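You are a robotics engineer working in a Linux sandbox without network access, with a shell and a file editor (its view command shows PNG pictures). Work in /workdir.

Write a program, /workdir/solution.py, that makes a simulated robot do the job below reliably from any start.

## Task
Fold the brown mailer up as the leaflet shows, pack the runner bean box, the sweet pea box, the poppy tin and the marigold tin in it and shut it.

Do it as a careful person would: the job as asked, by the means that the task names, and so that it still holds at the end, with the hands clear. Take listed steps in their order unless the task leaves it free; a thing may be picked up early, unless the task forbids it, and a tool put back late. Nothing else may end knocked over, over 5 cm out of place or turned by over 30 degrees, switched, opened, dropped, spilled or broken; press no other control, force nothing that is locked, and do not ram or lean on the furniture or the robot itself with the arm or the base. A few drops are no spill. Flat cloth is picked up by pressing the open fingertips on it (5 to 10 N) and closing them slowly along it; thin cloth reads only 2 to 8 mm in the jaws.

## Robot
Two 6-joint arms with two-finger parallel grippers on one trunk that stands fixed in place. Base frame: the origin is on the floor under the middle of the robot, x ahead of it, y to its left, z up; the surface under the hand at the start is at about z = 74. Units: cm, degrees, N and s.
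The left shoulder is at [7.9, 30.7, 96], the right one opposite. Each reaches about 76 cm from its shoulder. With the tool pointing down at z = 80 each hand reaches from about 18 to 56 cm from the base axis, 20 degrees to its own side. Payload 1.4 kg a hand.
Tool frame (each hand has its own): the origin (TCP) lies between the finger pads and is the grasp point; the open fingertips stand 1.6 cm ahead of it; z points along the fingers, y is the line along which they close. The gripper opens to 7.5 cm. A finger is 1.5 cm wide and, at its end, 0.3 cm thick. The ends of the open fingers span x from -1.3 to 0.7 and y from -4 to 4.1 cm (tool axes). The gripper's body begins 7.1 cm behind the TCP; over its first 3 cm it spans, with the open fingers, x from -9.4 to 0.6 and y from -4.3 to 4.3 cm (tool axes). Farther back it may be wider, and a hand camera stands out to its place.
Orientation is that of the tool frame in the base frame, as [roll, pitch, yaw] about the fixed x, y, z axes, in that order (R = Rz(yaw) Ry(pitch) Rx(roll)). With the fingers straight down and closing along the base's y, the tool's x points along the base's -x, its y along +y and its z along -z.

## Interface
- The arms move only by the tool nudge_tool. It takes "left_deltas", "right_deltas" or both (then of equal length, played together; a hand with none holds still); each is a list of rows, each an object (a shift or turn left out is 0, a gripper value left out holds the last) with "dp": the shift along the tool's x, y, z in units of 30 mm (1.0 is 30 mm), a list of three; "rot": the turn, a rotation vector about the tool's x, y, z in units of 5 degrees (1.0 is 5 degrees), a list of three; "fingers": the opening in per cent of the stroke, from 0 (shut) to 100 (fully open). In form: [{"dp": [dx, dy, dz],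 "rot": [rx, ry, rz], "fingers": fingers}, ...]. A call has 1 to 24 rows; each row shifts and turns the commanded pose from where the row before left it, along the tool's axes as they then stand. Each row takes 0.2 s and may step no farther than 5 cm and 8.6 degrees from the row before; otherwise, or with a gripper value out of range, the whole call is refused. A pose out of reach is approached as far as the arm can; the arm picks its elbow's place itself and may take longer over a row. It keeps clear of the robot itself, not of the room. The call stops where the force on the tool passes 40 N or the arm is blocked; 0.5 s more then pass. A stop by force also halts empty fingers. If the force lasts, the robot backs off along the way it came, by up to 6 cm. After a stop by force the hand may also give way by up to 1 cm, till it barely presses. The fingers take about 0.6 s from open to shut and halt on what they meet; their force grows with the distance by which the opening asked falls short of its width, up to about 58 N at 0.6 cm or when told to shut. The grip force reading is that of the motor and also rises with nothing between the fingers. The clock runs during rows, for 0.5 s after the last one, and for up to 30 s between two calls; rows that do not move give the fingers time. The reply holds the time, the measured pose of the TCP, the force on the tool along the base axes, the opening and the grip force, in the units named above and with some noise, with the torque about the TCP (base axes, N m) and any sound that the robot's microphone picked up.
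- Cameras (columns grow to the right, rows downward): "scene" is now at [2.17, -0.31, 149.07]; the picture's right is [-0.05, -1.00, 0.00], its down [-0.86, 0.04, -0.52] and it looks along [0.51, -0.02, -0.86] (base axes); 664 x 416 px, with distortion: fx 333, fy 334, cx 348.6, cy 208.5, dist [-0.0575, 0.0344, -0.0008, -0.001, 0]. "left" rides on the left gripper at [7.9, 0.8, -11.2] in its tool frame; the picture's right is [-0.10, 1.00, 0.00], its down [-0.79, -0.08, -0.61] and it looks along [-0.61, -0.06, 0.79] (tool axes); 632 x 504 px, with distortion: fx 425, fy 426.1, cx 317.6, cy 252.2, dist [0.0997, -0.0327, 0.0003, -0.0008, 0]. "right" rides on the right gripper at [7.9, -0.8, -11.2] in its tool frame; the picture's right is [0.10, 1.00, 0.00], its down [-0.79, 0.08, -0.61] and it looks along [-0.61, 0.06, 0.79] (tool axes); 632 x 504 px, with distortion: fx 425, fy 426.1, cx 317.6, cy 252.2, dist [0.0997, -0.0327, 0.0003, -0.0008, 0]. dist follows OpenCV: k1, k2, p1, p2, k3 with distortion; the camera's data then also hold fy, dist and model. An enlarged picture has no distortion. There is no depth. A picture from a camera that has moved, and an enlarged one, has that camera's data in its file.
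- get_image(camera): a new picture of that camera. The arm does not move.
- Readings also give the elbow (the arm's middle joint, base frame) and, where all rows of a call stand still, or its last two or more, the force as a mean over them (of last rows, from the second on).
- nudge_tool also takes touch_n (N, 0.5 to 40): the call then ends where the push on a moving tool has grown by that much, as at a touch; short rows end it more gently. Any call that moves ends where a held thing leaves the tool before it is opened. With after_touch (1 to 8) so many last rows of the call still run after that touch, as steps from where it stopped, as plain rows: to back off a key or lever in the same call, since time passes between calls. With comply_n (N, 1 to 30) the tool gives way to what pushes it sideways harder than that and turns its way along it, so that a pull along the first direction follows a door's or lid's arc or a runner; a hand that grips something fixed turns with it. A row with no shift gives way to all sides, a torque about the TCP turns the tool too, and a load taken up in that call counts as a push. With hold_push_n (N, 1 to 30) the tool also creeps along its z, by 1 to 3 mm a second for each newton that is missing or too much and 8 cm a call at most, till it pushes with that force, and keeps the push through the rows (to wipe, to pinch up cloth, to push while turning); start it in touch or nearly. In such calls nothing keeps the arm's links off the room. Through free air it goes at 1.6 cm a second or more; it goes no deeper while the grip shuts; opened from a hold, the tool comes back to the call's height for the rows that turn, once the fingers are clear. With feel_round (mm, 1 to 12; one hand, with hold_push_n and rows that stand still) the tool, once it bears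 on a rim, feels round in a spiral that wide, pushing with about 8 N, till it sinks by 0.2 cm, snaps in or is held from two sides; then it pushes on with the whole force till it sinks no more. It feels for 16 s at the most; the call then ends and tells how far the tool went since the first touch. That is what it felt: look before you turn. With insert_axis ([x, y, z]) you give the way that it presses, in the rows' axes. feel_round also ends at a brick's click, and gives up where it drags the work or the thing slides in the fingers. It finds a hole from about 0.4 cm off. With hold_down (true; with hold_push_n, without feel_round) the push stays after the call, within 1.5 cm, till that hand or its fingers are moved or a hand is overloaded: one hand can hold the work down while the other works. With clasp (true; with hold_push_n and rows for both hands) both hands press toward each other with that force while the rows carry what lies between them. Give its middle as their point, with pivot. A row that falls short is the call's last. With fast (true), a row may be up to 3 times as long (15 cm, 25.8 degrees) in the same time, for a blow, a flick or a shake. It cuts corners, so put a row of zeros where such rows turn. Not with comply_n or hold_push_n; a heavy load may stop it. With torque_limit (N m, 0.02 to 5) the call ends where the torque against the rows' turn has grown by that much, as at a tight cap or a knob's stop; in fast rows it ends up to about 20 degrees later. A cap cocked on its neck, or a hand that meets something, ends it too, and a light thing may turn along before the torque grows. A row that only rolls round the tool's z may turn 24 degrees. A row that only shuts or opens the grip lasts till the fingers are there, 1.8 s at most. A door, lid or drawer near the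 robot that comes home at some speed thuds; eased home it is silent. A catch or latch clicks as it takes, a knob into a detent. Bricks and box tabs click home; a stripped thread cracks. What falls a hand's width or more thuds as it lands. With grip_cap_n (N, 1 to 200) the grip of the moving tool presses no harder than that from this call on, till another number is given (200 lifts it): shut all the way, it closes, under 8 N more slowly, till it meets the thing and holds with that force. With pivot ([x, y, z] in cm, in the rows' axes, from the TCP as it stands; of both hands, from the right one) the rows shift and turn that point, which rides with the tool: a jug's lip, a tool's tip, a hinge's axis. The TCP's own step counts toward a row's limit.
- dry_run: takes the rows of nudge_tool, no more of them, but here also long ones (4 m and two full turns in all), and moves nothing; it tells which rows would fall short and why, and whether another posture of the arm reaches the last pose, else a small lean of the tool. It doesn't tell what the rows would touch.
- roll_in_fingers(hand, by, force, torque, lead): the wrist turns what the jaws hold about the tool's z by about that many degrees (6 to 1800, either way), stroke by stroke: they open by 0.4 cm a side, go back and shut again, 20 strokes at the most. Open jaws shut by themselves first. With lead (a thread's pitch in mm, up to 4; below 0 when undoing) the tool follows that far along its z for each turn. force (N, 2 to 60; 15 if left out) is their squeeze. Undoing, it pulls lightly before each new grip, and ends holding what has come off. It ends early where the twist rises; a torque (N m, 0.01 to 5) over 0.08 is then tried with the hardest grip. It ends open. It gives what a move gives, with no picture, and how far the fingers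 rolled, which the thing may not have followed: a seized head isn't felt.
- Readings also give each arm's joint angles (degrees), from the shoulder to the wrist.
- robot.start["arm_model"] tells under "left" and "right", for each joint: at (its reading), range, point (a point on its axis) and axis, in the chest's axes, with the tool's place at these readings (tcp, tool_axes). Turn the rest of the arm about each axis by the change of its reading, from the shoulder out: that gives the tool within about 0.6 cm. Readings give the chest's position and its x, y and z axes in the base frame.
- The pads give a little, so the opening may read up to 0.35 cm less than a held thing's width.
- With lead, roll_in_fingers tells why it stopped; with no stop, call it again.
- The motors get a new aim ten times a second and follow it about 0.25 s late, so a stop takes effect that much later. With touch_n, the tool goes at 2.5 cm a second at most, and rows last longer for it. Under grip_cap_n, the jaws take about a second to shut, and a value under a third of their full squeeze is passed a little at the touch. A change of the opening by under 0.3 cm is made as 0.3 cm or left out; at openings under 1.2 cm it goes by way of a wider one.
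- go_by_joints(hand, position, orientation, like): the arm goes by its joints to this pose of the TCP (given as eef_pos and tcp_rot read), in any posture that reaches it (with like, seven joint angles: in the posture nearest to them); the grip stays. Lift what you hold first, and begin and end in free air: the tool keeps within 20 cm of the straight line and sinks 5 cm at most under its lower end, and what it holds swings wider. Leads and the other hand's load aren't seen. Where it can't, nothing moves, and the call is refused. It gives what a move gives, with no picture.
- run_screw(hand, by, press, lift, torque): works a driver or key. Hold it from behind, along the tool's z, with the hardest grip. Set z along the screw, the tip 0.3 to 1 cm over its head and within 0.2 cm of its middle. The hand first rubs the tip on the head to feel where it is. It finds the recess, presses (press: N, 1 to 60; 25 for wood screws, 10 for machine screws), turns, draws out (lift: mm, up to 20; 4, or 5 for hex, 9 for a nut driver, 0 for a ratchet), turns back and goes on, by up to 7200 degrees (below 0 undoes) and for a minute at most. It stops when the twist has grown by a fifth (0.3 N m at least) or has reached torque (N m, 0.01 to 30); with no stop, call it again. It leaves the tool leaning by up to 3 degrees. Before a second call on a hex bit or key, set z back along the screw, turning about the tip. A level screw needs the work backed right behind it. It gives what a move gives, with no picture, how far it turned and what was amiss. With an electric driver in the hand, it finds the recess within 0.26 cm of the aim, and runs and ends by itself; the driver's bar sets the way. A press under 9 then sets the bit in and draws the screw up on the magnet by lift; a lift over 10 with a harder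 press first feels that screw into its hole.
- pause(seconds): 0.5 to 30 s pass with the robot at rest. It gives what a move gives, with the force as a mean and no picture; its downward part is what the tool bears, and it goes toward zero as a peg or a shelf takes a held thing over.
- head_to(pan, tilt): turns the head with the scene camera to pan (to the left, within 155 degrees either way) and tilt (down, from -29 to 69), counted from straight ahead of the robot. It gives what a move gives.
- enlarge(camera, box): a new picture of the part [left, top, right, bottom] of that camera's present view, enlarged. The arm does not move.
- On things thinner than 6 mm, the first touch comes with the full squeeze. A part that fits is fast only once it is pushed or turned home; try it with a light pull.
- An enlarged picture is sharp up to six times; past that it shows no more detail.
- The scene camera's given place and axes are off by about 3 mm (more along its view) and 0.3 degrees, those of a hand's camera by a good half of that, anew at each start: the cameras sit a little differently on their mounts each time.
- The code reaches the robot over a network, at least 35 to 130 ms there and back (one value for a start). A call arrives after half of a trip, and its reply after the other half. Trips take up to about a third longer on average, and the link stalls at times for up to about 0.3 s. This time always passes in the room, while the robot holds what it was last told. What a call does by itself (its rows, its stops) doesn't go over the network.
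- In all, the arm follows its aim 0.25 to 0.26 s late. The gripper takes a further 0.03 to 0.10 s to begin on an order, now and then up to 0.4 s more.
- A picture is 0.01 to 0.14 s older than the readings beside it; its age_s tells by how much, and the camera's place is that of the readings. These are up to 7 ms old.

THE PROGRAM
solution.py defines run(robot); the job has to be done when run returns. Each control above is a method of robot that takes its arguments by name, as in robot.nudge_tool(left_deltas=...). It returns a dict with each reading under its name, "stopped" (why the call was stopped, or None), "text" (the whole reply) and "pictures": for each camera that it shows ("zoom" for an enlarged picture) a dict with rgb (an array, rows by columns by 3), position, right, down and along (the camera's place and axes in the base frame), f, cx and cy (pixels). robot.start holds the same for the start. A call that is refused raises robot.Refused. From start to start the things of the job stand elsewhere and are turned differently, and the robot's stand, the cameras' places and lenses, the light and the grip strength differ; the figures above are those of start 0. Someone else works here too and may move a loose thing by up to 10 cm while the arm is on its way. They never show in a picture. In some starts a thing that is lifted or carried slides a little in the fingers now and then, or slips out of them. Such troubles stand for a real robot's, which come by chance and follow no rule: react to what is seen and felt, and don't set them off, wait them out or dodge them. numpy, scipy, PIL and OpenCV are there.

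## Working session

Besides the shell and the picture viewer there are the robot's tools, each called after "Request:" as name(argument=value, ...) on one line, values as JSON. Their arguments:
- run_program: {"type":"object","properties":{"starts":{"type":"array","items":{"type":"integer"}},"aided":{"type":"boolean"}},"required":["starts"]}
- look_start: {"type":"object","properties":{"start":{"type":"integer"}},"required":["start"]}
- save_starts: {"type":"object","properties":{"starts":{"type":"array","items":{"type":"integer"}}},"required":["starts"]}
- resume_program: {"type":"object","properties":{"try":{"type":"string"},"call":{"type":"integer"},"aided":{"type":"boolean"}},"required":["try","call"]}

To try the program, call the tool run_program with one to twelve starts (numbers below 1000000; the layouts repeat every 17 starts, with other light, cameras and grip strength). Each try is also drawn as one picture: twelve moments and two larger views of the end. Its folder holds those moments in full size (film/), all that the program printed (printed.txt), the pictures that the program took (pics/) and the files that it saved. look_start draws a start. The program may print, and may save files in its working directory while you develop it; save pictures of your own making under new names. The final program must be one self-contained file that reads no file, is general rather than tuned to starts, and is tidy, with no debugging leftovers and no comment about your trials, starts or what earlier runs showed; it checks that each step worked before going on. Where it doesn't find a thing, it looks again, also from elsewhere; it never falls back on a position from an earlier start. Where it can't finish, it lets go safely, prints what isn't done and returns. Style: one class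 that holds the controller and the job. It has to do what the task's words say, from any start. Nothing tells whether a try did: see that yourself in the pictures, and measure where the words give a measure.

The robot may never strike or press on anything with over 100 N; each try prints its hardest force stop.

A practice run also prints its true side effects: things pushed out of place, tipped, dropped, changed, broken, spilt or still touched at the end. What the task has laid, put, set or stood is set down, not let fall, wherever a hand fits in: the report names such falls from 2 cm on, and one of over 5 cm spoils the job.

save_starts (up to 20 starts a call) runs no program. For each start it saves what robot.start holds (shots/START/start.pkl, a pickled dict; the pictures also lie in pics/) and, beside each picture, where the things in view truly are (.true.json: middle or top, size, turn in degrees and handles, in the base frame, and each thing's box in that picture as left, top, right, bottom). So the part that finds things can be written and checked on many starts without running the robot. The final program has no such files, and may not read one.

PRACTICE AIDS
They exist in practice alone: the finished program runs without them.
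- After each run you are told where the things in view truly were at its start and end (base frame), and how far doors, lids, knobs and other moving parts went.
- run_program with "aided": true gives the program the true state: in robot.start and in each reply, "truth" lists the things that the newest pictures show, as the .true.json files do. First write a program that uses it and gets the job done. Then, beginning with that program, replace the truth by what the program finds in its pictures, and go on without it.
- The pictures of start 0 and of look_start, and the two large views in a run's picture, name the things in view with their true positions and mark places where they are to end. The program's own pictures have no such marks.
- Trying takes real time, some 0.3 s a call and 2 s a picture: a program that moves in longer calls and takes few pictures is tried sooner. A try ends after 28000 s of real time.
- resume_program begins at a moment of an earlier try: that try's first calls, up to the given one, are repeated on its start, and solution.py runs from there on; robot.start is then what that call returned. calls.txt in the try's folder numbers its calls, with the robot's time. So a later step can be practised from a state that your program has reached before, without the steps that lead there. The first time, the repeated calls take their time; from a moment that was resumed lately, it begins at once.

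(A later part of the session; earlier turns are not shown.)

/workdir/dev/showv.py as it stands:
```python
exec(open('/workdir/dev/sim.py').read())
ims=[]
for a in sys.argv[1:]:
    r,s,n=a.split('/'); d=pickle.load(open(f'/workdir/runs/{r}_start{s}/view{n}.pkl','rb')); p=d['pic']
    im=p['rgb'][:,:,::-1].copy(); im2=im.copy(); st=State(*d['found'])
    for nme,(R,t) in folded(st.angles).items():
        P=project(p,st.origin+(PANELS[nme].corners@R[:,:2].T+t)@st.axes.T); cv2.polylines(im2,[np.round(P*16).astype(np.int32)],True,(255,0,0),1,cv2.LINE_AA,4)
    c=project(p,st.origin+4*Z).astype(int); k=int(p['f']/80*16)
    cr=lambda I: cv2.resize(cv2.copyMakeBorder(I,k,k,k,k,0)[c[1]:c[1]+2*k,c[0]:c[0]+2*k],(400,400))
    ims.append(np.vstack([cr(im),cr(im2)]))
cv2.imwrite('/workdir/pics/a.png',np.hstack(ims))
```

```bash
cd /workdir; cat src/i_job.py src/g_pack.py src/z_dev.py dev/x1.py dev/e35.py dev/b.sh; cat src/e_slide.py
```

```text
    # ----- The job -----

    def repeat(self, action, done, *outcomes, tries=4):
        """Act and look until the mailer is as wanted. Outcomes are what a failed try may leave."""
        for _ in range(tries):
            if done():
                return
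            try:
                action()
            except Interrupted as trouble:
                print(f"Looking again: {trouble}.")
                self.log("INTERRUPTED", trouble)
                self.let_go()
            self.look(*outcomes)
        if not done():
            raise Unfinished("the card does not stay as it should")

    def prepare(self):
        """Find the table and the blank, and calibrate both arms on the blank."""
        self.move({hand: [(None, None, 0)] for hand in HANDS})
        self.park()
        for pan, tilt in ((0, 62), (12, 58), (-12, 58), (0, 67)):
            self.robot.head_to(pan=pan, tilt=tilt)
            try:
                self.survey()
                self.find_blank()
                break
            except Unfinished as trouble:
                print(f"Looking again: {trouble}.")
        else:
            raise Unfinished("the flat mailer was not found")
        for hand in HANDS:
            self.calibrate(hand)

    def face_robot(self):
        if len(self.locked) == 2:
            self.repeat(self.square_up, lambda: self.is_facing(1.3))
        elif not self.is_facing(2):
            self.repeat(self.carry, self.is_facing, tries=6)

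    def do_walls(self):
        self.place_blank()
        self.repeat(self.raise_walls, lambda: min(self.angles["front"], self.angles["back"]) > 72,
                    dict(front=84, back=14, floor=12), dict(front=20, back=6, floor=6), dict(front=84, back=40))
        self.repeat(self.carry, self.is_facing, tries=6)

    def do_ears(self):
        for hand in HANDS[::-1]:
            self.face_robot()
            self.repeat(lambda: self.fold_ears(hand), lambda: not self.ears_out(hand), dict(front=78, back=66))

    def do_side(self, hand):
        def parts(*angles):
            return {f"{hand} {part}": angle for part, angle in zip(LOCKED_SIDE, angles)}

        def done():
            return self.clicks >= 2 and self.angles[hand + " outer"] > 80

        def act():
            if self.angles[hand + " outer"] > 80:
                self.press_side(hand)
            if self.angles[hand + " outer"] < 15 and self.ears_out(hand):
                self.fold_ears(hand)
            elif not done():
                self.lock_side(hand)

        self.face_robot()
        self.clicks = 0
        self.repeat(act, done, parts(0, 2, 14), parts(48, 15, 25), parts(50, 50, 50), tries=5)
        self.angles.update(locked_side(hand))
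        self.seen = self.state()
        self.locked.append(hand)

    def do_creases(self):
        for hand in HANDS:
            self.repeat(lambda: self.crease_wing(hand), lambda: self.angles[hand + " wing"] > 85, {hand + " wing": 62})
        self.repeat(self.crease_flap, lambda: self.angles["flap"] > 28)

    def do_lid(self):
        self.repeat(self.tuck, lambda: self.angles["lid"] + self.angles["back"] > 176, dict(lid=24, flap=58), dict(lid=44, flap=50))

    def steps(self):
        return {"finding the mailer": self.prepare,
                "laying the seed packs aside": self.clear_table,
                "raising the front and back walls": self.do_walls,
                "folding the ears in": self.do_ears,
                "locking the right side": lambda: self.do_side("right"),
                "locking the left side": lambda: self.do_side("left"),
                "packing the seeds": self.pack,
                "bending the wings and the flap in": self.do_creases,
                "shutting the lid": self.do_lid}

    def work(self):
        steps = self.steps()
        for k, step in enumerate(steps.values()):
            try:
                step()
            except (Unfinished, self.robot.Refused) as trouble:
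                print(f"Stopped, as {trouble}. Not done: {'; '.join(list(steps)[k:])}.")
                self.let_go()
                self.park()
                return
        print("The mailer is folded, packed and shut.")

    # ----- Packing -----

    def spot_for(self, name):
        """How a pack is to lie in the mailer: on its own side, on top of what is there already."""
        kind = PACKS[name]
        level = max([CARD] + [height for other, height in self.packed.items() if PACKS[other].side == kind.side])
        return Pack(self.at(3.3 * kind.side, 0.3, level), self.axes @ turn(Z, 90), vec(*kind.size))

    def put_in(self, name, spot):
        """Carry a pack from the table over the mailer's rim, and set it down inside."""
        grasp, heading = self.plan_grasp(name, self.packs[name], True)
        hand = grasp.hand
        if self.take(name, grasp, heading):
            point = Waypoint(spot.foot + spot.axes @ grasp.tip, spot.axes @ grasp.axes)
            beside = self.at(18 * SIDE[hand], -1, 3.5)
            over = np.r_[point.tip[:2], TABLE + 8]
            del self.packs[name]
            self.move({hand: [(self.aim[hand].tip + 3.2 * Z, None)]}, step=1.5, carrying=True)
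            self.set_down(grasp, self.way_to(hand, beside, point.axes) + [
                (np.r_[beside[:2], over[2]], None), (over, None), (point.tip + 1.5 * Z, None), point])
            self.move({hand: [(np.r_[self.aim[hand].tip[:2], over[2]], None)]}, step=1.5)
        self.move({hand: [(None, None, 7.5)] * 2}, grip_cap_n=200)
        self.draw_back(hand, 6)

    def height_inside(self, name, spot):
        """How high a pack stands in the mailer, or None if it is not seen in there."""
        picture = self.scene([self.at(0, 0, 3)], 12)
        for level in (spot.foot[2], TABLE + CARD):
            seen = self.fit_pack(picture, name, level)
            self.dev_inside(name, seen, spot)
            if seen and np.all(np.abs((seen.foot - self.origin) @ self.axes)[:2] < (8, 4.5)):
                return level - TABLE + seen.size[2]
        opening = self.origin + np.dstack(np.meshgrid(np.arange(-9, 9, 0.25), np.arange(-5.3, 5.3, 0.25), 6)) @ self.axes.T
        shown = sample(self.pack_mask(picture, name), project(picture, opening)).sum() / 16
        return spot.foot[2] - TABLE + spot.size[2] if shown > 3 else None

    def pack(self):
        for name in PACKS:
            for _ in range(5):
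                self.clear_table()
                spot = self.spot_for(name)
                self.put_in(name, spot)
                self.look()
                if height := self.height_inside(name, spot):
                    self.packed[name] = height
                    self.packs.pop(name, None)
                    break
            else:
                raise Unfinished(f"the {name} would not go in")
    # ----- development only -----
    calls = 0
    clicks = 0
    astray = False
    shots = 0
    truth = None
    def log(self, *a):
        with open('log.txt', 'a') as f: print('[%.0f/%d]' % (self.reply['time'], getattr(self.robot, 'n', 0)), *a, file=f)
    def dev_set(self, **k): self.__dict__.update(k)
    def dev_route(self, hand, spread, best, least, ends):
        if least > 3: self.log('route', hand, round(spread), len(best), round(least, 1), np.round(ends, 1))
    def dev_inside(self, name, seen, spot):
        t = (self.truth or {}).get(name)
        self.log('in', name, '%.2f' % self.miss, seen and (self.axes.T @ (seen.foot - spot.foot)).round(1), *(['true', (self.axes.T @ (t['centre'] - spot.foot)).round(1), t['yaw'], t['tilt']] if t else []))
    def dev_look(self, picture, guesses, loose, found, misfit):
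        import pickle
        ab = lambda k: ''.join(w[0] for w in k.split()) if ' ' in k else k
        self.shots += 1; d = dict(pic=picture, guesses=[tuple(g) for g in guesses], found=tuple(found), top=self.top, leaflet=self.leaflet, locked=list(self.locked)); err = ''
        if 'brown mailer' in (self.truth or {}):
            m = self.truth['brown mailer']; n = self.robot.n; A = self.truth_angles(n); d.update(truth=m, angles=A)
            e = found.axes.T @ (found.origin - m['centre'])
            err = '| err %.1f %.1f/%.0f ' % (*e[:2], wrap(turn_of(found.axes)[2] - m['yaw'])) + ' '.join('%s:%.0f' % (ab(k), a) for k, a in A.items() if abs(a - found.angles[k]) > 5) + (' tilt %s' % m['tilt'] if m['tilt'] else '')
        pickle.dump(d, open('view%02d.pkl' % self.shots, 'wb'))
        skip = [h + ' ' + p for h in self.locked for p in LOCKED_SIDE]
        self.log('LOOK%d' % self.shots, '%.1f %.1f/%.0f' % (*found.origin[:2], turn_of(found.axes)[2]), ' '.join('%s:%.0f' % (ab(k), a) for k, a in found.angles.items() if abs(a) > 5 and k not in skip), 'mis %.3f' % misfit, err)
    def trace(self, deltas):
        self.note(self.reply)
        extra=[l[:110] for l in self.reply['text'].split('\n') if not l.startswith(('time','left_','right_','chest','head','left joints','right joints')) and 'as much as was asked' not in l and 'stops so far' not in l and 'heard: click' not in l]
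        if extra: self.log('!!', extra); open('stops.txt','a').write('call %d\n%s\n%s\n' % (self.robot.n, self.reply['text'], {h: (a.tip, a.axes[:,2], a.push) for h, a in self.aim.items()}))
    def note(self, r):
        if self.truth is None: self.truth = {}
        for t in r.get('truth', []): self.truth[t['name'].replace('brown mailer ', '')] = dict(t, when=self.robot.n)
    def true_angles(self):
        return {''.join(w[0] for w in k.split()): round(t['now']) for k, t in self.truth.items() if 'now' in t and abs(t['now']) > 1.5 and t['when'] >= self.robot.n - 1 and not (k.split()[0] in self.locked and 'wing' not in k) and not (self.locked and k in ('front wall', 'back wall'))}
    def show(self, tag, *hands):
        m = self.truth.get('brown mailer', {})
        self.log(tag, *['%s uvw %s lag %s' % (h[0], (self.axes.T @ (self.tip(h)[0] - self.origin)).round(1), (self.axes.T @ self.lag(h)).round(1)) for h in hands], str(self.true_angles()).replace("'", ''), self.where())
    def st(self, tag, *hands):
        self.log(tag,str(self.true_angles()).replace("'",'').replace(': ',':').replace(', ',' '),*['%s(%.1f %.1f %.1f) F(%.0f %.0f %.0f)'%(h[0],*(self.axes.T@(self.tip(h)[0]-self.origin)),*(self.axes.T@self.reply[h+'_ft_force'])) for h in hands],self.where())
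    def sl(self, tag, h):
        A=self.truth_angles(); self.log(tag,'gap %.2f grip %.0f'%(self.gap(h),self.reply[h+'_gripper_force']),'o%.1f t%.1f i%.1f f%.0f b%.0f'%tuple(A.get(k,-1) for k in (h+' outer',h+' top',h+' inner','front','back')),'(%.1f %.1f %.1f) Fz %.0f'%(*(self.axes.T@(self.tip(h)[0]-self.origin)),self.reply[h+'_ft_force'][2]),'CLICK'*self.clicks)
    def sync(self):
        m=self.truth['brown mailer']; self.origin=vec(*m['centre'][:2],TABLE); self.axes=turn(Z,m['yaw']); self.angles=self.truth_angles()
    def truth_angles(self, since=0):
        N={'front wall':'front','back wall':'back','tuck flap':'flap'}
        return {N.get(k,k).replace('lid wing','wing').replace('wall top','top').replace(' wall',''):t['now'] for k,t in self.truth.items() if 'now' in t and t['when'] >= since}
    def where(self):
        if 'brown mailer' not in self.truth: return ''
        m = self.truth['brown mailer']; d = self.axes.T @ (m['centre'] - self.origin)
        return 'box %.1f %.1f %.1f/%.0f%s' % (*d, wrap(m['yaw'] - turn_of(self.axes)[2]), ' tilt %s' % m['tilt'] if m['tilt'] else '')
    def snap(self, name, where=(0, 3, 3), r=16):
        if isinstance(where, str):
            p = self.hand_view(where)
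        else:
            p = self.scene([self.at(*where)], r)
        self.shots += 1; cv2.imwrite('s%02d_%s.png' % (self.shots, name), p['rgb'][:, :, ::-1]); return p
    def save(self, name):
        import pickle, os
        d = {k: v for k, v in self.__dict__.items() if k != 'robot'}; d['aim'] = {h: tuple(a) for h, a in self.aim.items()}; d['packs'] = {k: tuple(p) for k, p in self.packs.items()}; d['seen'] = tuple(self.seen)
        pickle.dump((d, self.robot.n), open(name + '.ck', 'wb')); self.log('CHECKPOINT', name, os.path.basename(os.getcwd()), 'call', self.robot.n)
    @classmethod
    def load(cls, robot, path):
        import pickle
        d, n = pickle.load(open('/workdir/runs/' + path + '.ck', 'rb')); j = cls.__new__(cls); j.__dict__.update(d); j.robot = Spy(robot, j); j.robot.n = n; j.aim = {h: Waypoint(*a) for h, a in j.aim.items()}; j.packs = {k: Pack(*p) for k, p in d.get('packs', {}).items()}; j.seen = State(*d['seen']) if 'seen' in d else None; return j
    @classmethod
    def fresh(cls, robot):
        j = cls(robot); j.robot = Spy(robot, j); j.note(robot.start); return j

class Spy:
    def __init__(s, r, j): s.r = r; s.n = 0; s.j = j; s.start = r.start; s.Refused = r.Refused
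    def __getattr__(s, k):
        def f(**kw):
            out = getattr(s.r, k)(**kw); s.n += 1; s.j.note(out); return out
        return f
np.set_printoptions(precision=2, suppress=True, linewidth=220)
STAGES='prep clear walls ears side1 side2 pack crease shut'.split()
def lean(toward,deg,x): return frame(-Z*cos(deg)+toward*sin(deg),x)
def uvw(j,h): return j.axes.T@(j.tip(h)[0]-j.origin)
def guarded(f):
    def run(robot):
        import traceback
        try: f(robot)
        except Exception as e:
            open('log.txt','a').write(traceback.format_exc()); print('FAILED',repr(e))
        cv2.imwrite('end.png',robot.enlarge(camera='scene',box=[170,60,520,330])['pictures']['zoom']['rgb'][:,:,::-1])
    return run
def chain(j,after=None,until=None):
    S=dict(zip(STAGES,j.steps().values()))
    for n in STAGES[STAGES.index(after)+1 if after else 0:STAGES.index(until)+1 if until else None]:
        S[n](); j.save(n)
@guarded
def run(robot):
    chain(MailerJob.fresh(robot))
#!/bin/bash
cd /workdir; cat src/[a-y]_*.py src/z_dev.py dev/x1.py "$@" > solution.py; python3 -m py_compile solution.py && python3 -c "exec(open('solution.py').read())"

    # ----- Sliding the flat blank into place -----

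    def room_for(self, origin, axes):
        """How far the flat blank, lying so, is from the leaflet, the packs and the table's edge."""
        outline = origin + along_edges(OUTLINE, 1.0)[0] @ axes[:, :2].T
        return min(-depth_in(self.leaflet, outline).max(), self.off_packs(outline),
                   depth_in(self.top, origin + axes @ HUB) - 7)

    def sideways_place(self):
        """Where the hub is to be while the lid points to one side."""
        x = min(max(39, self.top[:, 0].min() + 14.5), self.leaflet[:, 0].min() - 24.5)
        return vec(x, self.middle, TABLE)

    def out_of_place(self, origin, axes):
        return (np.linalg.norm(origin + axes @ HUB - self.sideways_place())
                + abs(wrap(turn_of(axes)[2], 180)) / 5)

    def in_notches(self, notches, origin, axes, out=0.0):
        """Each hand's waypoint on the table, in its notch or so far out of it."""
        across = axes @ unit(notches[0][0] - notches[1][0])
        points = {}
        for hand, (place, way) in zip(HANDS, notches):
            foot = origin + axes @ (place + out * way)
            if across[1] < 0.3 or depth_in(self.top, foot) < 1.5:
                return None
            for lean in (0, 15, -15, 28, -28, 40):
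                tool = turn(across, -lean) @ frame(-Z, np.cross(Z, across))
                corner = tool @ (0.75 * np.sign(lean), 0, 0)
                if self.reach(hand, foot - corner, tool) is not None:
                    points[hand] = Waypoint(foot - corner, tool, 0, 3 * SIDE[hand] * across - 4 * Z)
                    break
            else:
                return None
        return points

    def plan_slide(self, shunned):
        """The pair of notches, and the poses on the way, that bring the blank nearest its place."""
        hub, yaw = self.origin + self.axes @ HUB, turn_of(self.axes)[2]
        room = min(self.room_for(self.origin, self.axes) - 0.2, 1.5)
        pairs = [(k, (a, b)) for k, (a, b) in enumerate(permutations(NOTCHES, 2))
                 if min(a[1] @ unit(a[0] - b[0]), b[1] @ unit(b[0] - a[0])) > 0.68
                 and np.linalg.norm(a[0] - b[0]) > 20 and self.in_notches((a, b), self.origin, self.axes, 2.2)]
        plans = []
        for spin, ahead in product((wrap(-yaw), wrap(180 - yaw), 0), (0, -5, 5)):
            poses = []
            for part in np.linspace(0, 1, 9):
                axes = turn(Z, yaw + part * spin)
                origin = hub + part * (self.sideways_place() + ahead * X - hub) - axes @ HUB
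                if abs(spin) > 125 or self.room_for(origin, axes) < room:
                    break
                poses.append((origin, axes))
            for k, notches in pairs:
                way, lean = [], 0
                for pose in poses:
                    if not (points := self.in_notches(notches, *pose)):
                        break
                    way.append(points)
                    lean = max(lean, *(1 + point.axes[2, 2] for point in points.values()))
                    plans.append((self.out_of_place(*pose) + 8 * lean + 5 * shunned.count(k), k, notches, way[:]))
        return min((plan for plan in plans if len(plan[3]) > 1), key=lambda plan: plan[0], default=None)

    def place_blank(self):
        """Slide the blank between two fingertips until it lies in front with the lid to one side."""
        shunned = []
        for slides in range(9):
            before = self.out_of_place(self.origin, self.axes)
            if before < 3.5 + 0.35 * slides and self.room_for(self.origin, self.axes) > 0.7:
                return
            if not (plan := self.plan_slide(shunned)):
                break
            cost, k, notches, way = plan
            self.log("slide %.1f -> %.1f" % (before, cost), [n[0][:2] for n in notches], len(way),
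                     [round(np.degrees(np.arccos(-p.axes[2, 2].clip(-1, 1)))) for w in (way[0], way[-1]) for p in w.values()])
            start = self.in_notches(notches, self.origin, self.axes, 2.2)
            if self.move({hand: self.way_to(hand, point.tip + 7 * Z, point.axes, 0)
                          + [(point.tip + Z, None), point._replace(push=-4 * Z)] for hand, point in start.items()}):
                self.move({hand: [points[hand] for points in way] for hand in HANDS}, step=1.3, swing=5)
            self.move({hand: [(self.aim[hand].tip + 1.5 * Z, None)] for hand in HANDS}, step=0.5)
            self.park()
            self.find_blank()
            if self.out_of_place(self.origin, self.axes) > before - 2:
                shunned.append(k)
        raise Unfinished("the flat mailer could not be slid into place")
```

```bash
cd /workdir; cat src/d_packs.py; python3 dev/showv.py 077/17/06 077/17/07 077/17/08 077/17/09
```

```text
    # ----- Seeing the table and the packs -----

    def survey(self):
        """Find the table's top, and the part of it that the leaflet takes."""
        picture = self.scene()
        _, table, hue = self.colours(picture)
        level = picture["rgb"].mean(2)
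        white = (np.linalg.norm(hue - (0, 0.06), axis=2) < 0.13) & (level > 1.25 * np.median(level[table]))
        grid = np.dstack(np.meshgrid(np.arange(10, 110, 0.5), np.arange(-80, 80, 0.5), TABLE))

        def largest(mask):
            _, labels, stats, _ = cv2.connectedComponentsWithStats(mask.astype(np.uint8))
            if stats[1:, cv2.CC_STAT_AREA].max(initial=0) < 400:
                raise Unfinished("the table and the leaflet were not made out")
            points = grid[labels == 1 + stats[1:, cv2.CC_STAT_AREA].argmax()][:, :2]
            return cv2.convexHull(points.astype(np.float32))[:, 0].astype(float)

        pixels = project(picture, grid)
        self.top = largest(cv2.morphologyEx(sample(table, pixels), cv2.MORPH_CLOSE, np.ones((3, 3))) > 0.5)
        self.leaflet = largest((sample(white, pixels) > 0.5) & (depth_in(self.top, grid) > 3))
        self.middle = (self.top[:, 1].min() + self.top[:, 1].max()) / 4

    def pack_mask(self, picture, name):
        apart = np.linalg.norm(self.colours(picture)[2] - PACKS[name].hue, axis=2)
        mask = (apart < 0.5 * np.linalg.norm(PACKS[name].hue - TABLE_HUE)).astype(np.uint8)
        return cv2.morphologyEx(cv2.medianBlur(mask, 3), cv2.MORPH_CLOSE, np.ones((7, 7)))

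    def fit_pack(self, picture, name, level=TABLE):
        """The pack of this name, if the picture shows it lying at that level."""
        kind, mask = PACKS[name], self.pack_mask(picture, name)
        ways = np.array([(cos(a), sin(a)) for a in range(0, 360, 10)])
        box = np.array([*product((-0.5, 0.5), (-0.5, 0.5), (0, 1))])
        length, width, height = kind.size
        contours = cv2.findContours(mask, cv2.RETR_EXTERNAL, cv2.CHAIN_APPROX_SIMPLE)[0]
        found = []
        for contour in sorted(contours, key=lambda c: -cv2.contourArea(cv2.convexHull(c)))[:3]:
            contour = contour[:, 0].astype(float)
            ray = camera_pose(picture)[1] @ np.r_[(contour.mean(0) - (picture["cx"], picture["cy"])) / picture["f"], 1]
            distance = (level + 1 - picture["position"][2]) / min(ray[2], -0.01)
            middle = picture["position"] + distance * ray
            farthest = contour[np.argmax(contour @ ways.T, axis=0)]
            whole = in_view(picture, farthest, 1)
            if whole.mean() < 0.6 or depth_in(self.top, middle) < -1:
                continue

            def misses(x, size):
                corners = project(picture, np.r_[x[:2], level] + (box * size - box * 0.15) @ turn(Z, x[2]).T)
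                miss = np.max(corners @ ways.T, axis=0) - np.sum(farthest * ways, axis=1)
                return miss[whole] * distance / picture["f"]

            for size, yaw in product((kind.size, (length, height, width), (width, height, length)), (0, 60, 120)):
                fit = least_squares(misses, np.r_[middle[:2], yaw], x_scale=(1, 1, 15), args=(size,),
                                    loss="soft_l1", f_scale=0.15, max_nfev=15)
                found.append((np.abs(fit.fun).mean() + 0.05 * (size != kind.size),
                              Pack(np.r_[fit.x[:2], level], turn(Z, fit.x[2]), vec(*size))))
        miss, pack = min(found, key=lambda f: f[0], default=(1, None))
        self.dev_set(miss=miss)
        return pack if miss < 0.3 else None

    def find_packs(self, names):
        """Look for packs on the table: where they were last seen, all over it, and with the hands' cameras."""
        known = [self.packs.pop(name).foot for name in names if name in self.packs]
        (near, right), (_, left) = self.top.min(0), self.top.max(0)
        tiles = [vec(x, y, TABLE) for x in near + vec(12, 28, 44)
                 for y in np.linspace(right + 14, left - 14, 5)]
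        for place in known + tiles:
            missing = [name for name in names if name not in self.packs]
            if not missing:
                break
            picture = self.scene([place], 14)
            for name in missing:
                if pack := self.fit_pack(picture, name):
                    self.packs[name] = pack
        for hand, x, y in product(HANDS, (30, 44), (42, 22, 2)):
            missing = [name for name in names if name not in self.packs]
            if missing:
                self.log("lookout", missing)
                self.move({hand: self.way_to(hand, vec(x, -y * SIDE[hand], 102), turn(Y, -35) @ DOWN, 7.5)})
                for picture, name in product((self.hand_view(hand), self.scene()), missing):
                    if name not in self.packs and (pack := self.fit_pack(picture, name)):
                        self.packs[name] = pack
                self.park()
        return all(name in self.packs for name in names)

    # ----- Handling the packs -----

    def off_packs(self, points, but=None):
        """How far the points stay from the packs on the table."""
        return min(((np.abs((points - pack.foot) @ pack.axes) - pack.size * (0.5, 0.5, 1)).max(1).min()
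                    for name, pack in self.packs.items() if name != but), default=np.inf)

    def reach(self, hand, tip, axes, guess=None, opening=0, elbow=45, holding=None):
        """Joint angles if the hand gets there with ease, clear of the stand and the things."""
        hull = tip + hand_hull(opening) @ axes.T
        wrist, ends = tip + axes @ (-4.2, 0, -18.2), self.top[:, 1]
        if not ends.min() + 5 < wrist[1] < ends.max() - 5:
            return None
        if (hull[12:, 2].min() < TABLE + 1 or depth_in(self.leaflet, hull).max() > -2
                or np.any((hull[:, 0] < STAND_FRONT + 3) & (hull[:, 2] < 94))):
            return None
        if self.off_packs(hull, holding) < 0.8:
            return None
        angles, margin = self.inverse(hand, tip - axes @ TIP, axes, guess)
        bend = angles[3] - self.errors[hand][3]
        return angles if margin > 7 and angles[2] > elbow and bend < WRIST_BEND else None

    def holds_at(self, grasp, foot, heading, name):
        """The waypoint at which a grasp holds a pack that lies there; None if out of reach."""
        point = Waypoint(foot + heading @ grasp.tip, heading @ grasp.axes)
        free = all(self.reach(grasp.hand, tip, point.axes, None, 7.5, 35, name) is not None
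                   for tip in (point.tip, hover(point)))
        return point if free else None

    def plan_grasp(self, name, pack, for_packing):
        """The plainest grasp of a pack, and its heading in the pack's axes."""
        plans = []
        for hand, quarter, lean, twist, tilt, near_end in product(
                HANDS, range(4), (-30, -15, 0, 15, 30, 42), (0, -12, 12), (0, -9, 9), (False, True)):
            length, width = np.roll(pack.size[:2], quarter)
            plain = lean == 30 and not (quarter % 2 or tilt or near_end) and pack.size[2] < 3
            if width + abs(twist) / 12 < 6.5 and (plain or not for_packing):
                cost = (abs(lean - 30) / 12 + abs(twist) / 5 + abs(tilt) / 3 + 2 * (quarter % 2) + near_end
                        + np.clip(pack.foot[1] * SIDE[hand] / 4, 0, 9))
                back = length / 2 - 1.6 if near_end else 0.5
                plans.append((cost, hand, 90 * quarter + twist, lean, tilt, back, width))
        for _, hand, heading, lean, tilt, back, width in sorted(plans):
            axes = turn(X, tilt) @ turn(Y, -lean) @ DOWN
            lowest = np.min(hand_hull(width)[:12] @ axes[2])
            grasp = Grasp(hand, vec(-back, 0, 0.15 * pack.size[2] - lowest), axes, width)
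            if self.holds_at(grasp, pack.foot, pack.axes @ turn(Z, heading), name):
                self.dev_set(plan=(hand[0], heading, lean, tilt, round(back, 1)))
                return grasp, heading
        return None

    def take(self, name, grasp, heading):
        """Look at a pack from close by and grip it. False if it is not where it was, or not held."""
        hand, pack = grasp.hand, self.packs[name]
        point = self.holds_at(grasp, pack.foot, pack.axes @ turn(Z, heading), name)
        if not self.move({hand: self.way_to(hand, hover(point), point.axes, 7.5) + [(None, None)]}):
            return False
        seen = self.fit_pack(self.hand_view(hand), name)
        if seen is None or np.any(seen.size != pack.size):
            self.log("not seen", name, self.miss)
            return False
        spin = wrap(turn_of(pack.axes.T @ seen.axes)[2], 180)
        self.log("take", name, self.plan, (seen.foot - pack.foot)[:2].round(1), round(spin))
        if np.linalg.norm(seen.foot - pack.foot) > 2 or abs(spin) > 10:
            return False
        axes = pack.axes @ turn(Z, heading + spin)
        point = Waypoint(seen.foot + axes @ grasp.tip, axes @ grasp.axes)
        if not self.move({hand: [(hover(point), point.axes), point]}, step=1.5, touch_n=18):
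            return False
        self.move({hand: [(None, None, 0)]}, grip_cap_n=GENTLE_GRIP)
        self.log("gap", self.gap(hand), self.reply[hand + "_gripper_force"], self.lag(hand).round(1))
        return self.holding(grasp)

    def holding(self, grasp):
        return abs(self.gap(grasp.hand) - grasp.width) < 0.6

    def set_down(self, grasp, way):
        """Carry the held pack along the waypoints and let go of it; if stopped, lower it where it is."""
        hand, last = grasp.hand, way[-1]
        carried = (self.move({hand: way[:-1]}, step=3, swing=7, carrying=True) and self.holding(grasp)
                   and self.move({hand: [last, last._replace(push=-2 * Z)]}, step=1, carrying=True))
        self.log("set down", carried, self.gap(hand), self.lag(hand).round(1))
        if self.holding(grasp) and not carried:
            tip = self.aim[hand].tip
            self.move({hand: [(np.r_[tip[:2], TABLE + grasp.tip[2]], None)]}, step=1, carrying=True, touch_n=15)
        wide = grasp.width + 0.8
        self.move({hand: [self.aim[hand]._replace(opening=wide)] * 3}, grip_cap_n=200)

    def draw_back(self, hand, distance=9):
        tip, axes = self.aim[hand][:2]
        self.move({hand: [(tip + distance * unit(Z - axes[:, 2]), None)]}, step=3)

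    def rake(self, name):
        """Hook a finger over a far pack's far edge and draw it nearer."""
        pack = self.packs[name]
        hand = HANDS[int(pack.foot[1] < 0)]
        away = unit((pack.foot - self.chain[hand]["point"][0]) * (1, 1, 0))
        local = pack.axes.T @ away
        edge = np.sign(local) * (pack.size / 2) * np.where(np.abs(local) > 0.7, 1, -0.7)
        edge = pack.foot + pack.axes @ edge + pack.size[2] * Z
        for lean, roll in product((30, 40, 50, 58), (1, -1)):
            axes = frame(sin(lean) * away - cos(lean) * Z, roll * np.cross(Z, away))
            tip = edge + axes[:, 2] + 0.4 * Z
            if self.reach(hand, tip + Z, axes, None, 0, 33, name) is not None:
                self.log("rake", lean, roll)
                if self.move({hand: self.way_to(hand, tip + 5 * (Z - away), axes, 0) + [(tip + 1.2 * Z, None)]}):
                    self.move({hand: [(tip - k * away, None, 0, -1.5 * Z) for k in (0, 8)]}, step=1)
                return self.draw_back(hand, 6)
        raise Unfinished(f"the {name} is out of reach")

    def in_the_way(self, name):
        pack = self.packs[name]
        return abs(pack.foot[1] - self.middle) < (22 if self.locked else 39) or not self.plan_grasp(name, pack, True)

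    def spare_place(self, name, grasp, heading):
        """Where, beside the work, this grasp can lay a pack so that it is easily taken again."""
        pack, shoulder = self.packs[name], self.chain[grasp.hand]["point"][0]
        blank = self.card_points()
        places = []
        for x, aside in product(range(30, 62, 2), range(41, 52, 2)):
            foot = vec(x, self.middle - SIDE[grasp.hand] * aside, TABLE)
            others = [np.linalg.norm(foot - other.foot) - 12.5 for other in self.packs.values() if other is not pack]
            room = min(np.linalg.norm(blank - foot, axis=1).min() - 7, depth_in(self.top, foot) - 6, *others)
            if room > 0:
                cost = abs(x - 39) / 4 - min(aside, 43) / 2 - min(room, 1.5)
                places.append((cost, np.degrees(np.arctan2(*(foot - shoulder)[1::-1])), tuple(foot)))
        for (_, bearing, foot), swing in product(sorted(places), (0, -30, 30, -60, 60, -90, 90)):
            axes = turn(Z, bearing + swing)
            laid = Pack(vec(*foot), axes @ turn(Z, -90 * round(heading / 90)), pack.size)
            point = self.holds_at(grasp, laid.foot, axes, name)
            if point and (pack.size[2] > 3 or self.plan_grasp(name, laid, True)):
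                return laid, point
        raise Unfinished(f"there is no room for the {name}")

    def clear_table(self):
        """Lay the packs beside the work, ready to be taken."""
        for _ in range(12):
            self.park()
            if not self.find_packs([name for name in PACKS if name not in self.packed]):
                raise Unfinished("not all the packs were found")
            waiting = [name for name in self.packs if self.in_the_way(name)]
            if not waiting:
                return
            plans = {name: self.plan_grasp(name, self.packs[name], False) for name in waiting}
            name = max(waiting, key=lambda n: (bool(plans[n]), abs(self.packs[n].foot[1])))
            if not plans[name]:
                self.rake(name)
                continue
            grasp, heading = self.plan_grasp(name, self.packs[name], False)
            laid, point = self.spare_place(name, grasp, heading)
            self.log("stage", name, self.packs[name].foot[:2].round(), laid.foot[:2])
            if self.take(name, grasp, heading):
                hand, lift = grasp.hand, 3.2 * Z
                self.move({hand: [(self.aim[hand].tip + lift, None)]}, step=1.5, carrying=True)
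                self.set_down(grasp, self.way_to(hand, point.tip + lift, point.axes) + [point])
                self.packs[name] = laid
            self.move({grasp.hand: [(None, None, 7.5)] * 2}, grip_cap_n=200)
            self.draw_back(grasp.hand)
        raise Unfinished("the packs could not be laid aside")
```

View /workdir/pics/a.png

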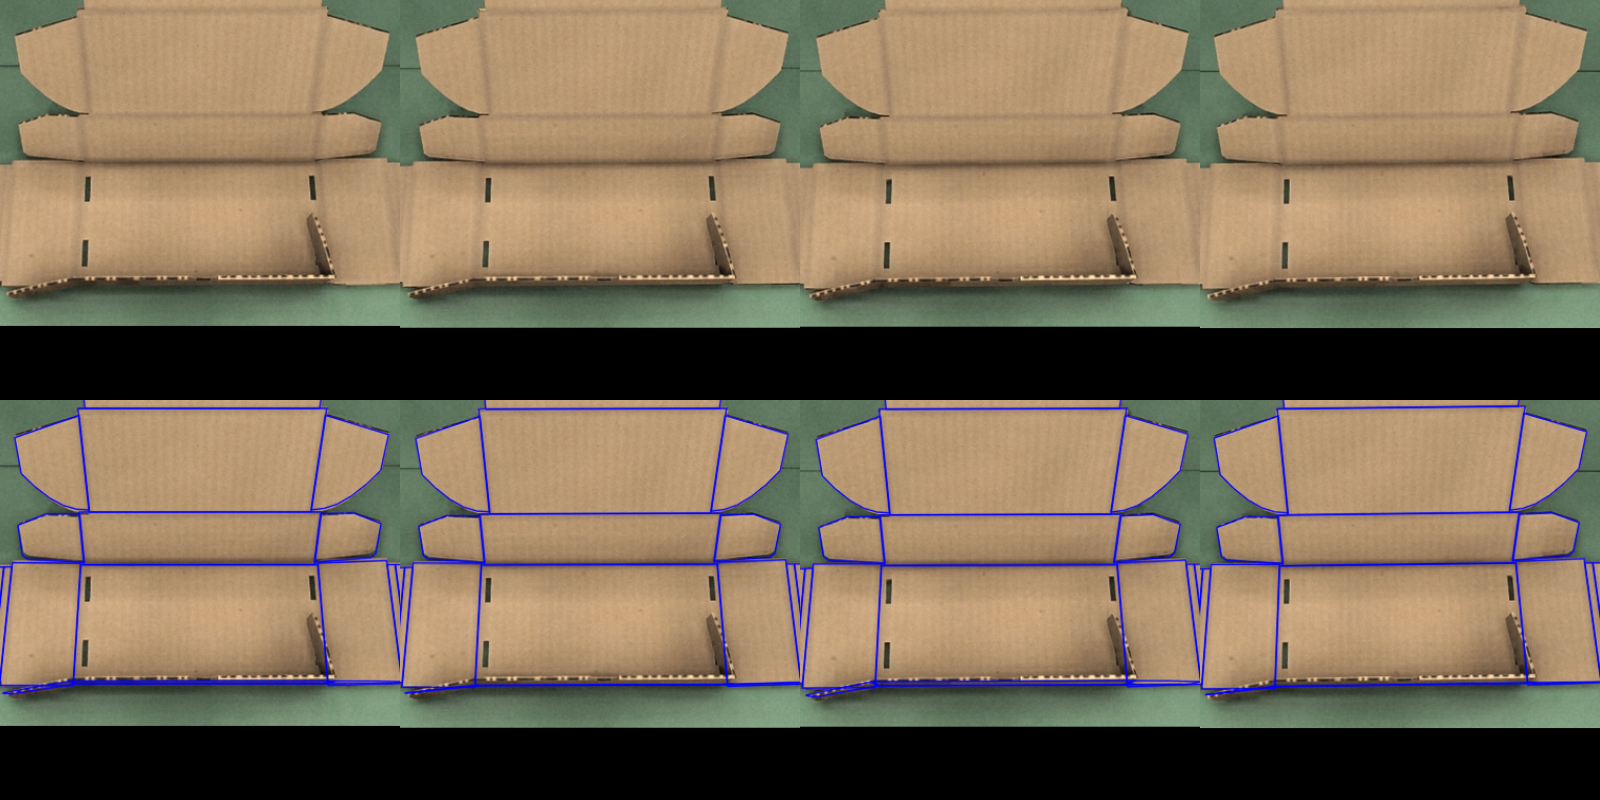

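```bash
cd /workdir; sed -n '/CHECKPOINT walls/,$p' runs/077_start17/log.txt | cut -c1-220 | head -50; grep -h -B3 'CHECKPOINT walls' runs/077_start*/log.txt | cut -c1-200 | grep LOOK
```

```text
[398/161] CHECKPOINT walls 077_start17 call 161
[414/166] right back ear {bw:79 rbe:-8 rfe:-11 fw:72 lfe:-11} r(5.8 5.6 4.0) F(-1 3 -1) box 0.1 0.6 0.1/0
[441/171] right front ear {lbe:-8 bw:79 rbe:-8 rfe:172 fw:67 lfe:-11} r(6.6 -4.9 3.4) F(0 -0 1) box 0.1 0.6 0.1/0
[465/176] LOOK6 39.7 -1.5/-90 front:65 back:76 lid:8 lfe:-9 lw:6 rbe:-6 mis 0.000 | err -0.1 -0.5/0 rfe:103
[480/180] right back ear {bw:79 rbe:-8 rfe:103 fw:71 lfe:-11} r(5.8 5.6 4.0) F(0 -3 1) box 0.1 0.5 0.1/0
[507/185] right front ear {lbe:-8 bw:79 rbe:-8 rfe:172 fw:71 lfe:-11} r(6.5 -4.7 3.2) F(0 0 1) box 0.2 0.6 0.1/0
[531/190] LOOK7 40.0 -1.8/-90 front:65 back:76 lfe:-6 lw:6 rbe:-6 mis 0.000 | err -0.2 -0.4/0 rfe:103 lfe:-11
[546/194] right back ear {bw:79 rbe:-8 rfe:103 fw:71 lfe:-11} r(5.8 5.5 4.1) F(1 -2 1) box 0.1 0.4 0.1/1
[573/199] right front ear {lbe:-8 bw:79 rbe:-8 rfe:172 fw:71 lfe:-11} r(6.5 -4.8 3.3) F(0 -1 0) box 0.2 0.4 0.1/1
[597/204] LOOK8 40.1 -1.8/-90 front:68 back:77 lfe:-10 lw:7 rbe:-7 mis 0.000 | err -0.2 -0.4/-1 rfe:103
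[613/208] right back ear {bw:78 rbe:-8 rfe:103 fw:71 lfe:-11} r(5.9 5.6 4.1) F(2 -2 2) box 0.2 0.4 0.1/1
[640/213] right front ear {lbe:-8 bw:78 rbe:-8 rfe:172 fw:71 lfe:-11} r(6.4 -4.7 3.3) F(1 2 0) box 0.2 0.4 0.1/1
[664/218] LOOK9 40.3 -2.1/-89 front:65 back:77 lfe:-6 lbe:-5 rbe:-6 mis 0.000 | err -0.1 -0.3/-0 rfe:103 lfe:-11
Traceback (most recent call last):
  File "solution.py", line 1934, in run
    try: f(robot)
         ~^^^^^^^
  File "solution.py", line 1945, in run
    chain(MailerJob.fresh(robot))
    ~~~~~^^^^^^^^^^^^^^^^^^^^^^^^
  File "solution.py", line 1942, in chain
    S[n](); j.save(n)
    ~~~~^^
  File "solution.py", line 1799, in do_ears
    self.repeat(lambda: self.fold_ears(hand), lambda: not self.ears_out(hand), dict(front=78, back=66))
    ~~~~~~~~~~~^^^^^^^^^^^^^^^^^^^^^^^^^^^^^^^^^^^^^^^^^^^^^^^^^^^^^^^^^^^^^^^^^^^^^^^^^^^^^^^^^^^^^^^^
  File "solution.py", line 1765, in repeat
    raise Unfinished("the card does not stay as it should")
<run_path>.Unfinished: the card does not stay as it should
[376/154] LOOK4 39.5 -6.7/-41 front:66 back:84 lfe:-10 rfe:-13 rbe:-6 mis 0.000 | err -0.4 -0.1/0 front:73
[398/161] LOOK5 39.5 -1.4/-90 front:65 back:78 lid:6 lfe:-10 lbe:-6 rfe:-8 rbe:-6 mis 0.000 | err -0.1 -0.6/0 
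[305/157] LOOK2 40.4 0.2/-67 front:88 back:81 lfe:-7 rfe:-6 mis 0.000 | err -0.1 -0.3/0 
[322/163] LOOK3 40.4 0.8/-90 front:88 back:80 lfe:-8 rfe:-7 mis 0.000 | err 0.0 -0.3/0 
[258/133] LOOK2 40.0 4.4/-100 front:86 back:81 lbe:-6 mis 0.000 | err 0.2 -0.1/-0 
[275/139] LOOK3 40.4 3.8/-90 front:85 back:80 lbe:-8 rbe:-7 mis 0.000 | err 0.1 -0.3/0 
[262/135] LOOK2 39.9 3.5/-68 front:84 back:83 lbe:-6 rbe:-7 mis 0.000 | err -0.4 -0.0/0 
[280/141] LOOK3 40.3 4.0/-90 front:84 back:82 lbe:-6 rbe:-10 mis 0.000 | err -0.4 -0.2/-1 
[274/135] LOOK2 40.4 -0.2/-109 front:84 back:84 lbe:-8 rbe:-6 mis 0.000 | err 0.2 0.1/1 
[292/141] LOOK3 40.4 -1.3/-90 front:84 back:83 lbe:-10 rbe:-9 mis 0.000 | err 0.2 -0.1/-0 
[250/120] LOOK2 39.3 -0.2/-110 front:87 back:82 lfe:-9 rfe:-10 mis 0.000 | err 0.1 -0.2/-0 
[269/126] LOOK3 40.4 -1.4/-90 front:86 back:80 lfe:-11 rfe:-11 mis 0.000 | err 0.1 -0.3/0 
```

```bash
cd /workdir; grep -H ' ear {' runs/07[47]_start*/log.txt | cut -c6-190 | grep 'back ear'; sed -n '/CHECKPOINT clear/,/CHECKPOINT walls/p' runs/077_start17/log.txt | cut -c1-200; cat dev/evtrack.py
```

```text
074_start19/log.txt:[313/151] right back ear {rbe:160 fw:82 bw:70} r(6.1 5.0 3.5) F(1 -2 2) box 0.3 -0.2 0.1/0
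074_start19/log.txt:[378/165] left back ear {rfe:100 rbe:96 fw:75 bw:67 lbe:160} l(-6.0 5.4 3.7) F(1 -0 1) box 0.4 -0.2 0.1/0
074_start24/log.txt:[333/172] right back ear {rbe:156 bw:70 fw:84} r(6.0 4.7 3.4) F(1 -2 -2) box -0.0 -0.3 0.1/0
074_start24/log.txt:[399/186] left back ear {rbe:93 rfe:98 bw:66 fw:74 lbe:161} l(-6.2 5.4 3.7) F(-3 -3 1) box 0.0 -0.2 0.1/0
074_start26/log.txt:[322/160] right back ear {rbe:157 lfe:-8 fw:85 rfe:-8 bw:70} r(6.1 5.0 3.6) F(2 -3 2) box -0.3 -0.1 0.1/1
074_start26/log.txt:[429/184] left back ear {rbe:94 fw:74 rfe:105 lbe:163 bw:68} l(-6.3 5.3 3.4) F(-3 -5 2) box -0.3 -0.3 0.1/-0
074_start28/log.txt:[360/177] right back ear {rbe:-8 bw:79 fw:84} r(5.8 5.3 4.0) F(1 -1 2) box 0.0 0.1 0.1/1
074_start28/log.txt:[426/192] right back ear {rbe:-8 rfe:50 bw:77 fw:82} r(5.9 5.4 4.1) F(-0 -3 1) box 0.1 -0.0 0.1/0
074_start28/log.txt:[493/207] right back ear {rbe:155 rfe:96 bw:62 fw:75} r(6.1 5.2 3.7) F(1 -2 2) box 0.2 -0.0 0.1/-0
074_start28/log.txt:[532/216] left back ear {rbe:93 rfe:98 bw:66 lbe:160 fw:78} l(-6.2 5.6 3.5) F(0 1 -0) box 0.2 0.0 0.1/-0
074_start30/log.txt:[300/142] right back ear {rbe:151 bw:69 fw:83} r(6.1 5.2 3.8) F(-1 0 -0) box -0.6 0.2 0.1/1
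074_start30/log.txt:[367/157] left back ear {rbe:90 bw:68 fw:73 lbe:160 rfe:97} l(-6.5 5.4 3.5) F(0 -0 3) box -0.3 0.1 0.1/-0
077_start17/log.txt:[414/166] right back ear {bw:79 rbe:-8 rfe:-11 fw:72 lfe:-11} r(5.8 5.6 4.0) F(-1 3 -1) box 0.1 0.6 0.1/0
077_start17/log.txt:[480/180] right back ear {bw:79 rbe:-8 rfe:103 fw:71 lfe:-11} r(5.8 5.6 4.0) F(0 -3 1) box 0.1 0.5 0.1/0
077_start17/log.txt:[546/194] right back ear {bw:79 rbe:-8 rfe:103 fw:71 lfe:-11} r(5.8 5.5 4.1) F(1 -2 1) box 0.1 0.4 0.1/1
077_start17/log.txt:[613/208] right back ear {bw:78 rbe:-8 rfe:103 fw:71 lfe:-11} r(5.9 5.6 4.1) F(2 -2 2) box 0.2 0.4 0.1/1
077_start20/log.txt:[337/167] right back ear {lfe:-10 bw:68 fw:87 rbe:156 rfe:-10} r(6.1 5.2 3.8) F(2 -2 1) box -0.0 0.3 0.1/1
077_start20/log.txt:[402/181] left back ear {lbe:158 bw:68 fw:78 rbe:93 rfe:97} l(-6.4 5.2 3.5) F(-2 -5 2) box 0.0 0.2 0.1/0
077_start21/log.txt:[288/143] right back ear {rbe:157 fw:84 bw:70} r(5.9 5.2 3.6) F(1 -2 2) box -0.2 0.5 0.1/1
077_start21/log.txt:[392/167] left back ear {rfe:96 rbe:94 fw:79 lbe:161 bw:68} l(-6.2 5.3 3.5) F(-1 -1 1) box -0.1 0.1 0.1/-0
077_start22/log.txt:[294/145] right back ear {fw:83 bw:72 rbe:152} r(6.1 4.8 3.7) F(2 -2 0) box 0.3 0.4 0.1/2
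077_start22/log.txt:[399/169] left back ear {fw:78 lbe:161 rfe:96 bw:70 rbe:90} l(-6.1 5.1 3.3) F(-2 -3 2) box 0.4 0.1 0.1/-0
077_start23/log.txt:[308/146] right back ear {fw:83 bw:70 rbe:158} r(6.0 5.2 3.7) F(1 -2 -1) box -0.3 0.2 0.1/1
077_start23/log.txt:[374/160] left back ear {fw:77 rfe:98 lbe:158 bw:69 rbe:95} l(-6.3 5.3 3.6) F(1 1 0) box -0.2 0.1 0.1/1
077_start25/log.txt:[284/131] right back ear {rfe:-11 lfe:-11 rbe:158 fw:85 bw:68} r(6.0 5.2 3.7) F(1 -2 3) box -0.1 0.4 0.1/0
077_start25/log.txt:[351/145] left back ear {rfe:98 rbe:95 fw:78 lbe:160 bw:69} l(-6.0 5.2 3.4) F(-1 -1 1) box -0.0 0.4 0.1/-0
[122/90] CHECKPOINT clear 077_start17 call 90
[122/90] slide 34.3 -> 0.3 [array([ 9.1, 22.7]), array([-11.4,  11.9])] 9 [0, 0, 0, 15]
[165/104] lift 12 lag 0.02 {bw:30 low:3 fw:8} r(-3.3 -4.5 9.5) F(-0 -10 4) box 0.6 0.8 3.0/0 tilt 30
[167/105] rocked {bw:6} box 0.5 -0.0 0.7/0 tilt 6
[170/106] ramp {bw:6} r(-3.0 -13.3 0.7) F(1 -2 0) box 0.5 -0.0 0.7/0 tilt 6
[180/111] front over {bw:7 rfe:-15 fw:142 lfe:-15} r(-3.0 -3.1 2.0) F(-3 -5 16) box 0.5 -0.0 0.1/0
[185/112] ramp {bw:7 rfe:-18 fw:144 lfe:-18} l(-2.8 29.6 0.7) F(-0 1 1) box 0.5 -0.0 0.1/0
[192/114] back over {l:2 lbe:-2 bw:138 rfe:-18 fw:145 lfe:-19} l(-3.0 1.7 4.0) F(-1 5 7) r(-3.0 -2.9 1.9) F(-2 -4 13) box 0.5 -0.0 0.1/0
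[192/117] pressed {l:2 lbe:-19 bw:144 fw:147 lfe:-24} l(-3.0 1.5 3.8) F(-3 7 9) r(-3.0 -2.9 1.9) F(-0 -8 11) box 0.5 0.1 0.1/0
[247/121] LOOK1 39.9 -6.4/1 front:100 back:56 lid:47 flap:-14 lt:16 rw:-7 mis 0.001 | err -0.0 -0.8/3 front:88 lfe:-11
[258/123] ramp {lbe:-7 bw:90 rbe:-7 fw:87 lfe:-11} r(-2.9 -13.2 0.7) F(-1 -0 1) box -1.0 -4.4 0.2/10
[268/128] front over {lbe:-8 bw:87 rbe:-8 fw:112 lfe:-11} r(-3.6 -1.3 4.9) F(-4 3 14) box -1.3 -4.1 0.1/6
[272/129] ramp {lbe:-8 bw:85 rbe:-8 fw:140 lfe:-11} l(-1.1 23.0 20.4) F(0 1 1) box -0.6 -7.3 0.1/4
[277/131] back over {lbe:-8 bw:86 rbe:-8 fw:140 lfe:-12} l(-0.5 -0.5 11.0) F(-2 2 -2) r(-3.3 -2.0 2.8) F(1 2 6) box -0.6 -7.3 0.1/4
[278/134] pressed {lbe:-8 bw:87 rbe:-8 fw:141 lfe:-13} l(-0.6 -0.8 9.8) F(3 0 -1) r(-3.3 -1.9 2.9) F(2 -0 4) box -0.7 -7.3 0.1/4
[333/138] LOOK2 38.6 -12.7/7 front:86 back:84 lid:41 flap:-35 lfe:-11 lo:10 lt:22 rfe:-10 rw:-7 mis 0.001 | err -0.7 0.2/-0 flap:0 lbe:-8 lo:0 lt:-0
[333/138] carry right 5
[351/144] LOOK3 39.6 -6.9/-40 floor:6 front:76 back:84 lfe:-11 rfe:-8 rbe:-6 mis 0.000 | err -0.2 -0.3/-0 front:83
[351/144] carry right 9
[363/148] !! ['stopped in row 1 (right hand): the held thing left the tool; the commanded pose is now the measured one']
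[376/154] LOOK4 39.5 -6.7/-41 front:66 back:84 lfe:-10 rfe:-13 rbe:-6 mis 0.000 | err -0.4 -0.1/0 front:73
[376/154] carry right 9
[398/161] LOOK5 39.5 -1.4/-90 front:65 back:78 lid:6 lfe:-10 lbe:-6 rfe:-8 rbe:-6 mis 0.000 | err -0.1 -0.6/0 
[398/161] CHECKPOINT walls 077_start17 call 161
exec(open('/workdir/dev/sim.py').read())
import os; EO=eval(os.environ['EO'])
import time, multiprocessing as mp
ab=lambda k: ''.join(w[0] for w in k.split()) if ' ' in k else k
def one(f):
    d=pickle.load(open(f,'rb'))
    if 'angles' not in d: return None
    j=job(40,0,-90); j.top,j.leaflet,j.locked=d['top'],d['leaflet'],d['locked']
    G=[State(*g) for g in d['guesses']]
    if j.locked: G=[g._replace(angles={**g.angles,'front':89,'back':90}) for g in G]
    j.origin,j.axes,j.angles=G[0]; j.seen=G[1]; j.park=lambda:None; j.scene=lambda *a:d['pic']; j.dev_look=lambda *a:None
    outs=[{k:v for k,v in g.angles.items() if v!=G[0].angles[k]} for g in G[2:6] if np.allclose(g.origin,G[0].origin)]
    t=time.time()
    try: j.look(*outs)
    except Unfinished: return f,None
    m=d['truth']; e=j.axes.T@(j.origin-m['centre'])
    return f,(e[:2],wrap(turn_of(j.axes)[2]-m['yaw']),{k:(j.angles[k],a) for k,a in d['angles'].items()},time.time()-t)
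F=sorted(sum((glob.glob('/workdir/runs/'+g+'/view*.pkl') for g in sys.argv[1:]),[]))
with mp.Pool(2) as p: R=[r for r in p.map(one,F) if r]
bad=0; E=[]
for f,r in R:
    if r is None: print(f[14:],'LOST'); continue
    s=' '.join('%s %.0f/%.0f'%(ab(k),a,b) for k,(a,b) in r[2].items() if abs(a-b)>9)
    E+=[min(abs(a-b),20) for a,b in r[2].values()]
    if s or np.abs(r[0]).max()>.7 or abs(r[1])>2: print(f[14:-4].replace('_start','/').replace('view',''),r[0].round(1),round(r[1]),s); bad+=1
print(len(R),'bad',bad,'mean',np.mean(E),'t',np.mean([r[3] for f,r in R if r]))
```

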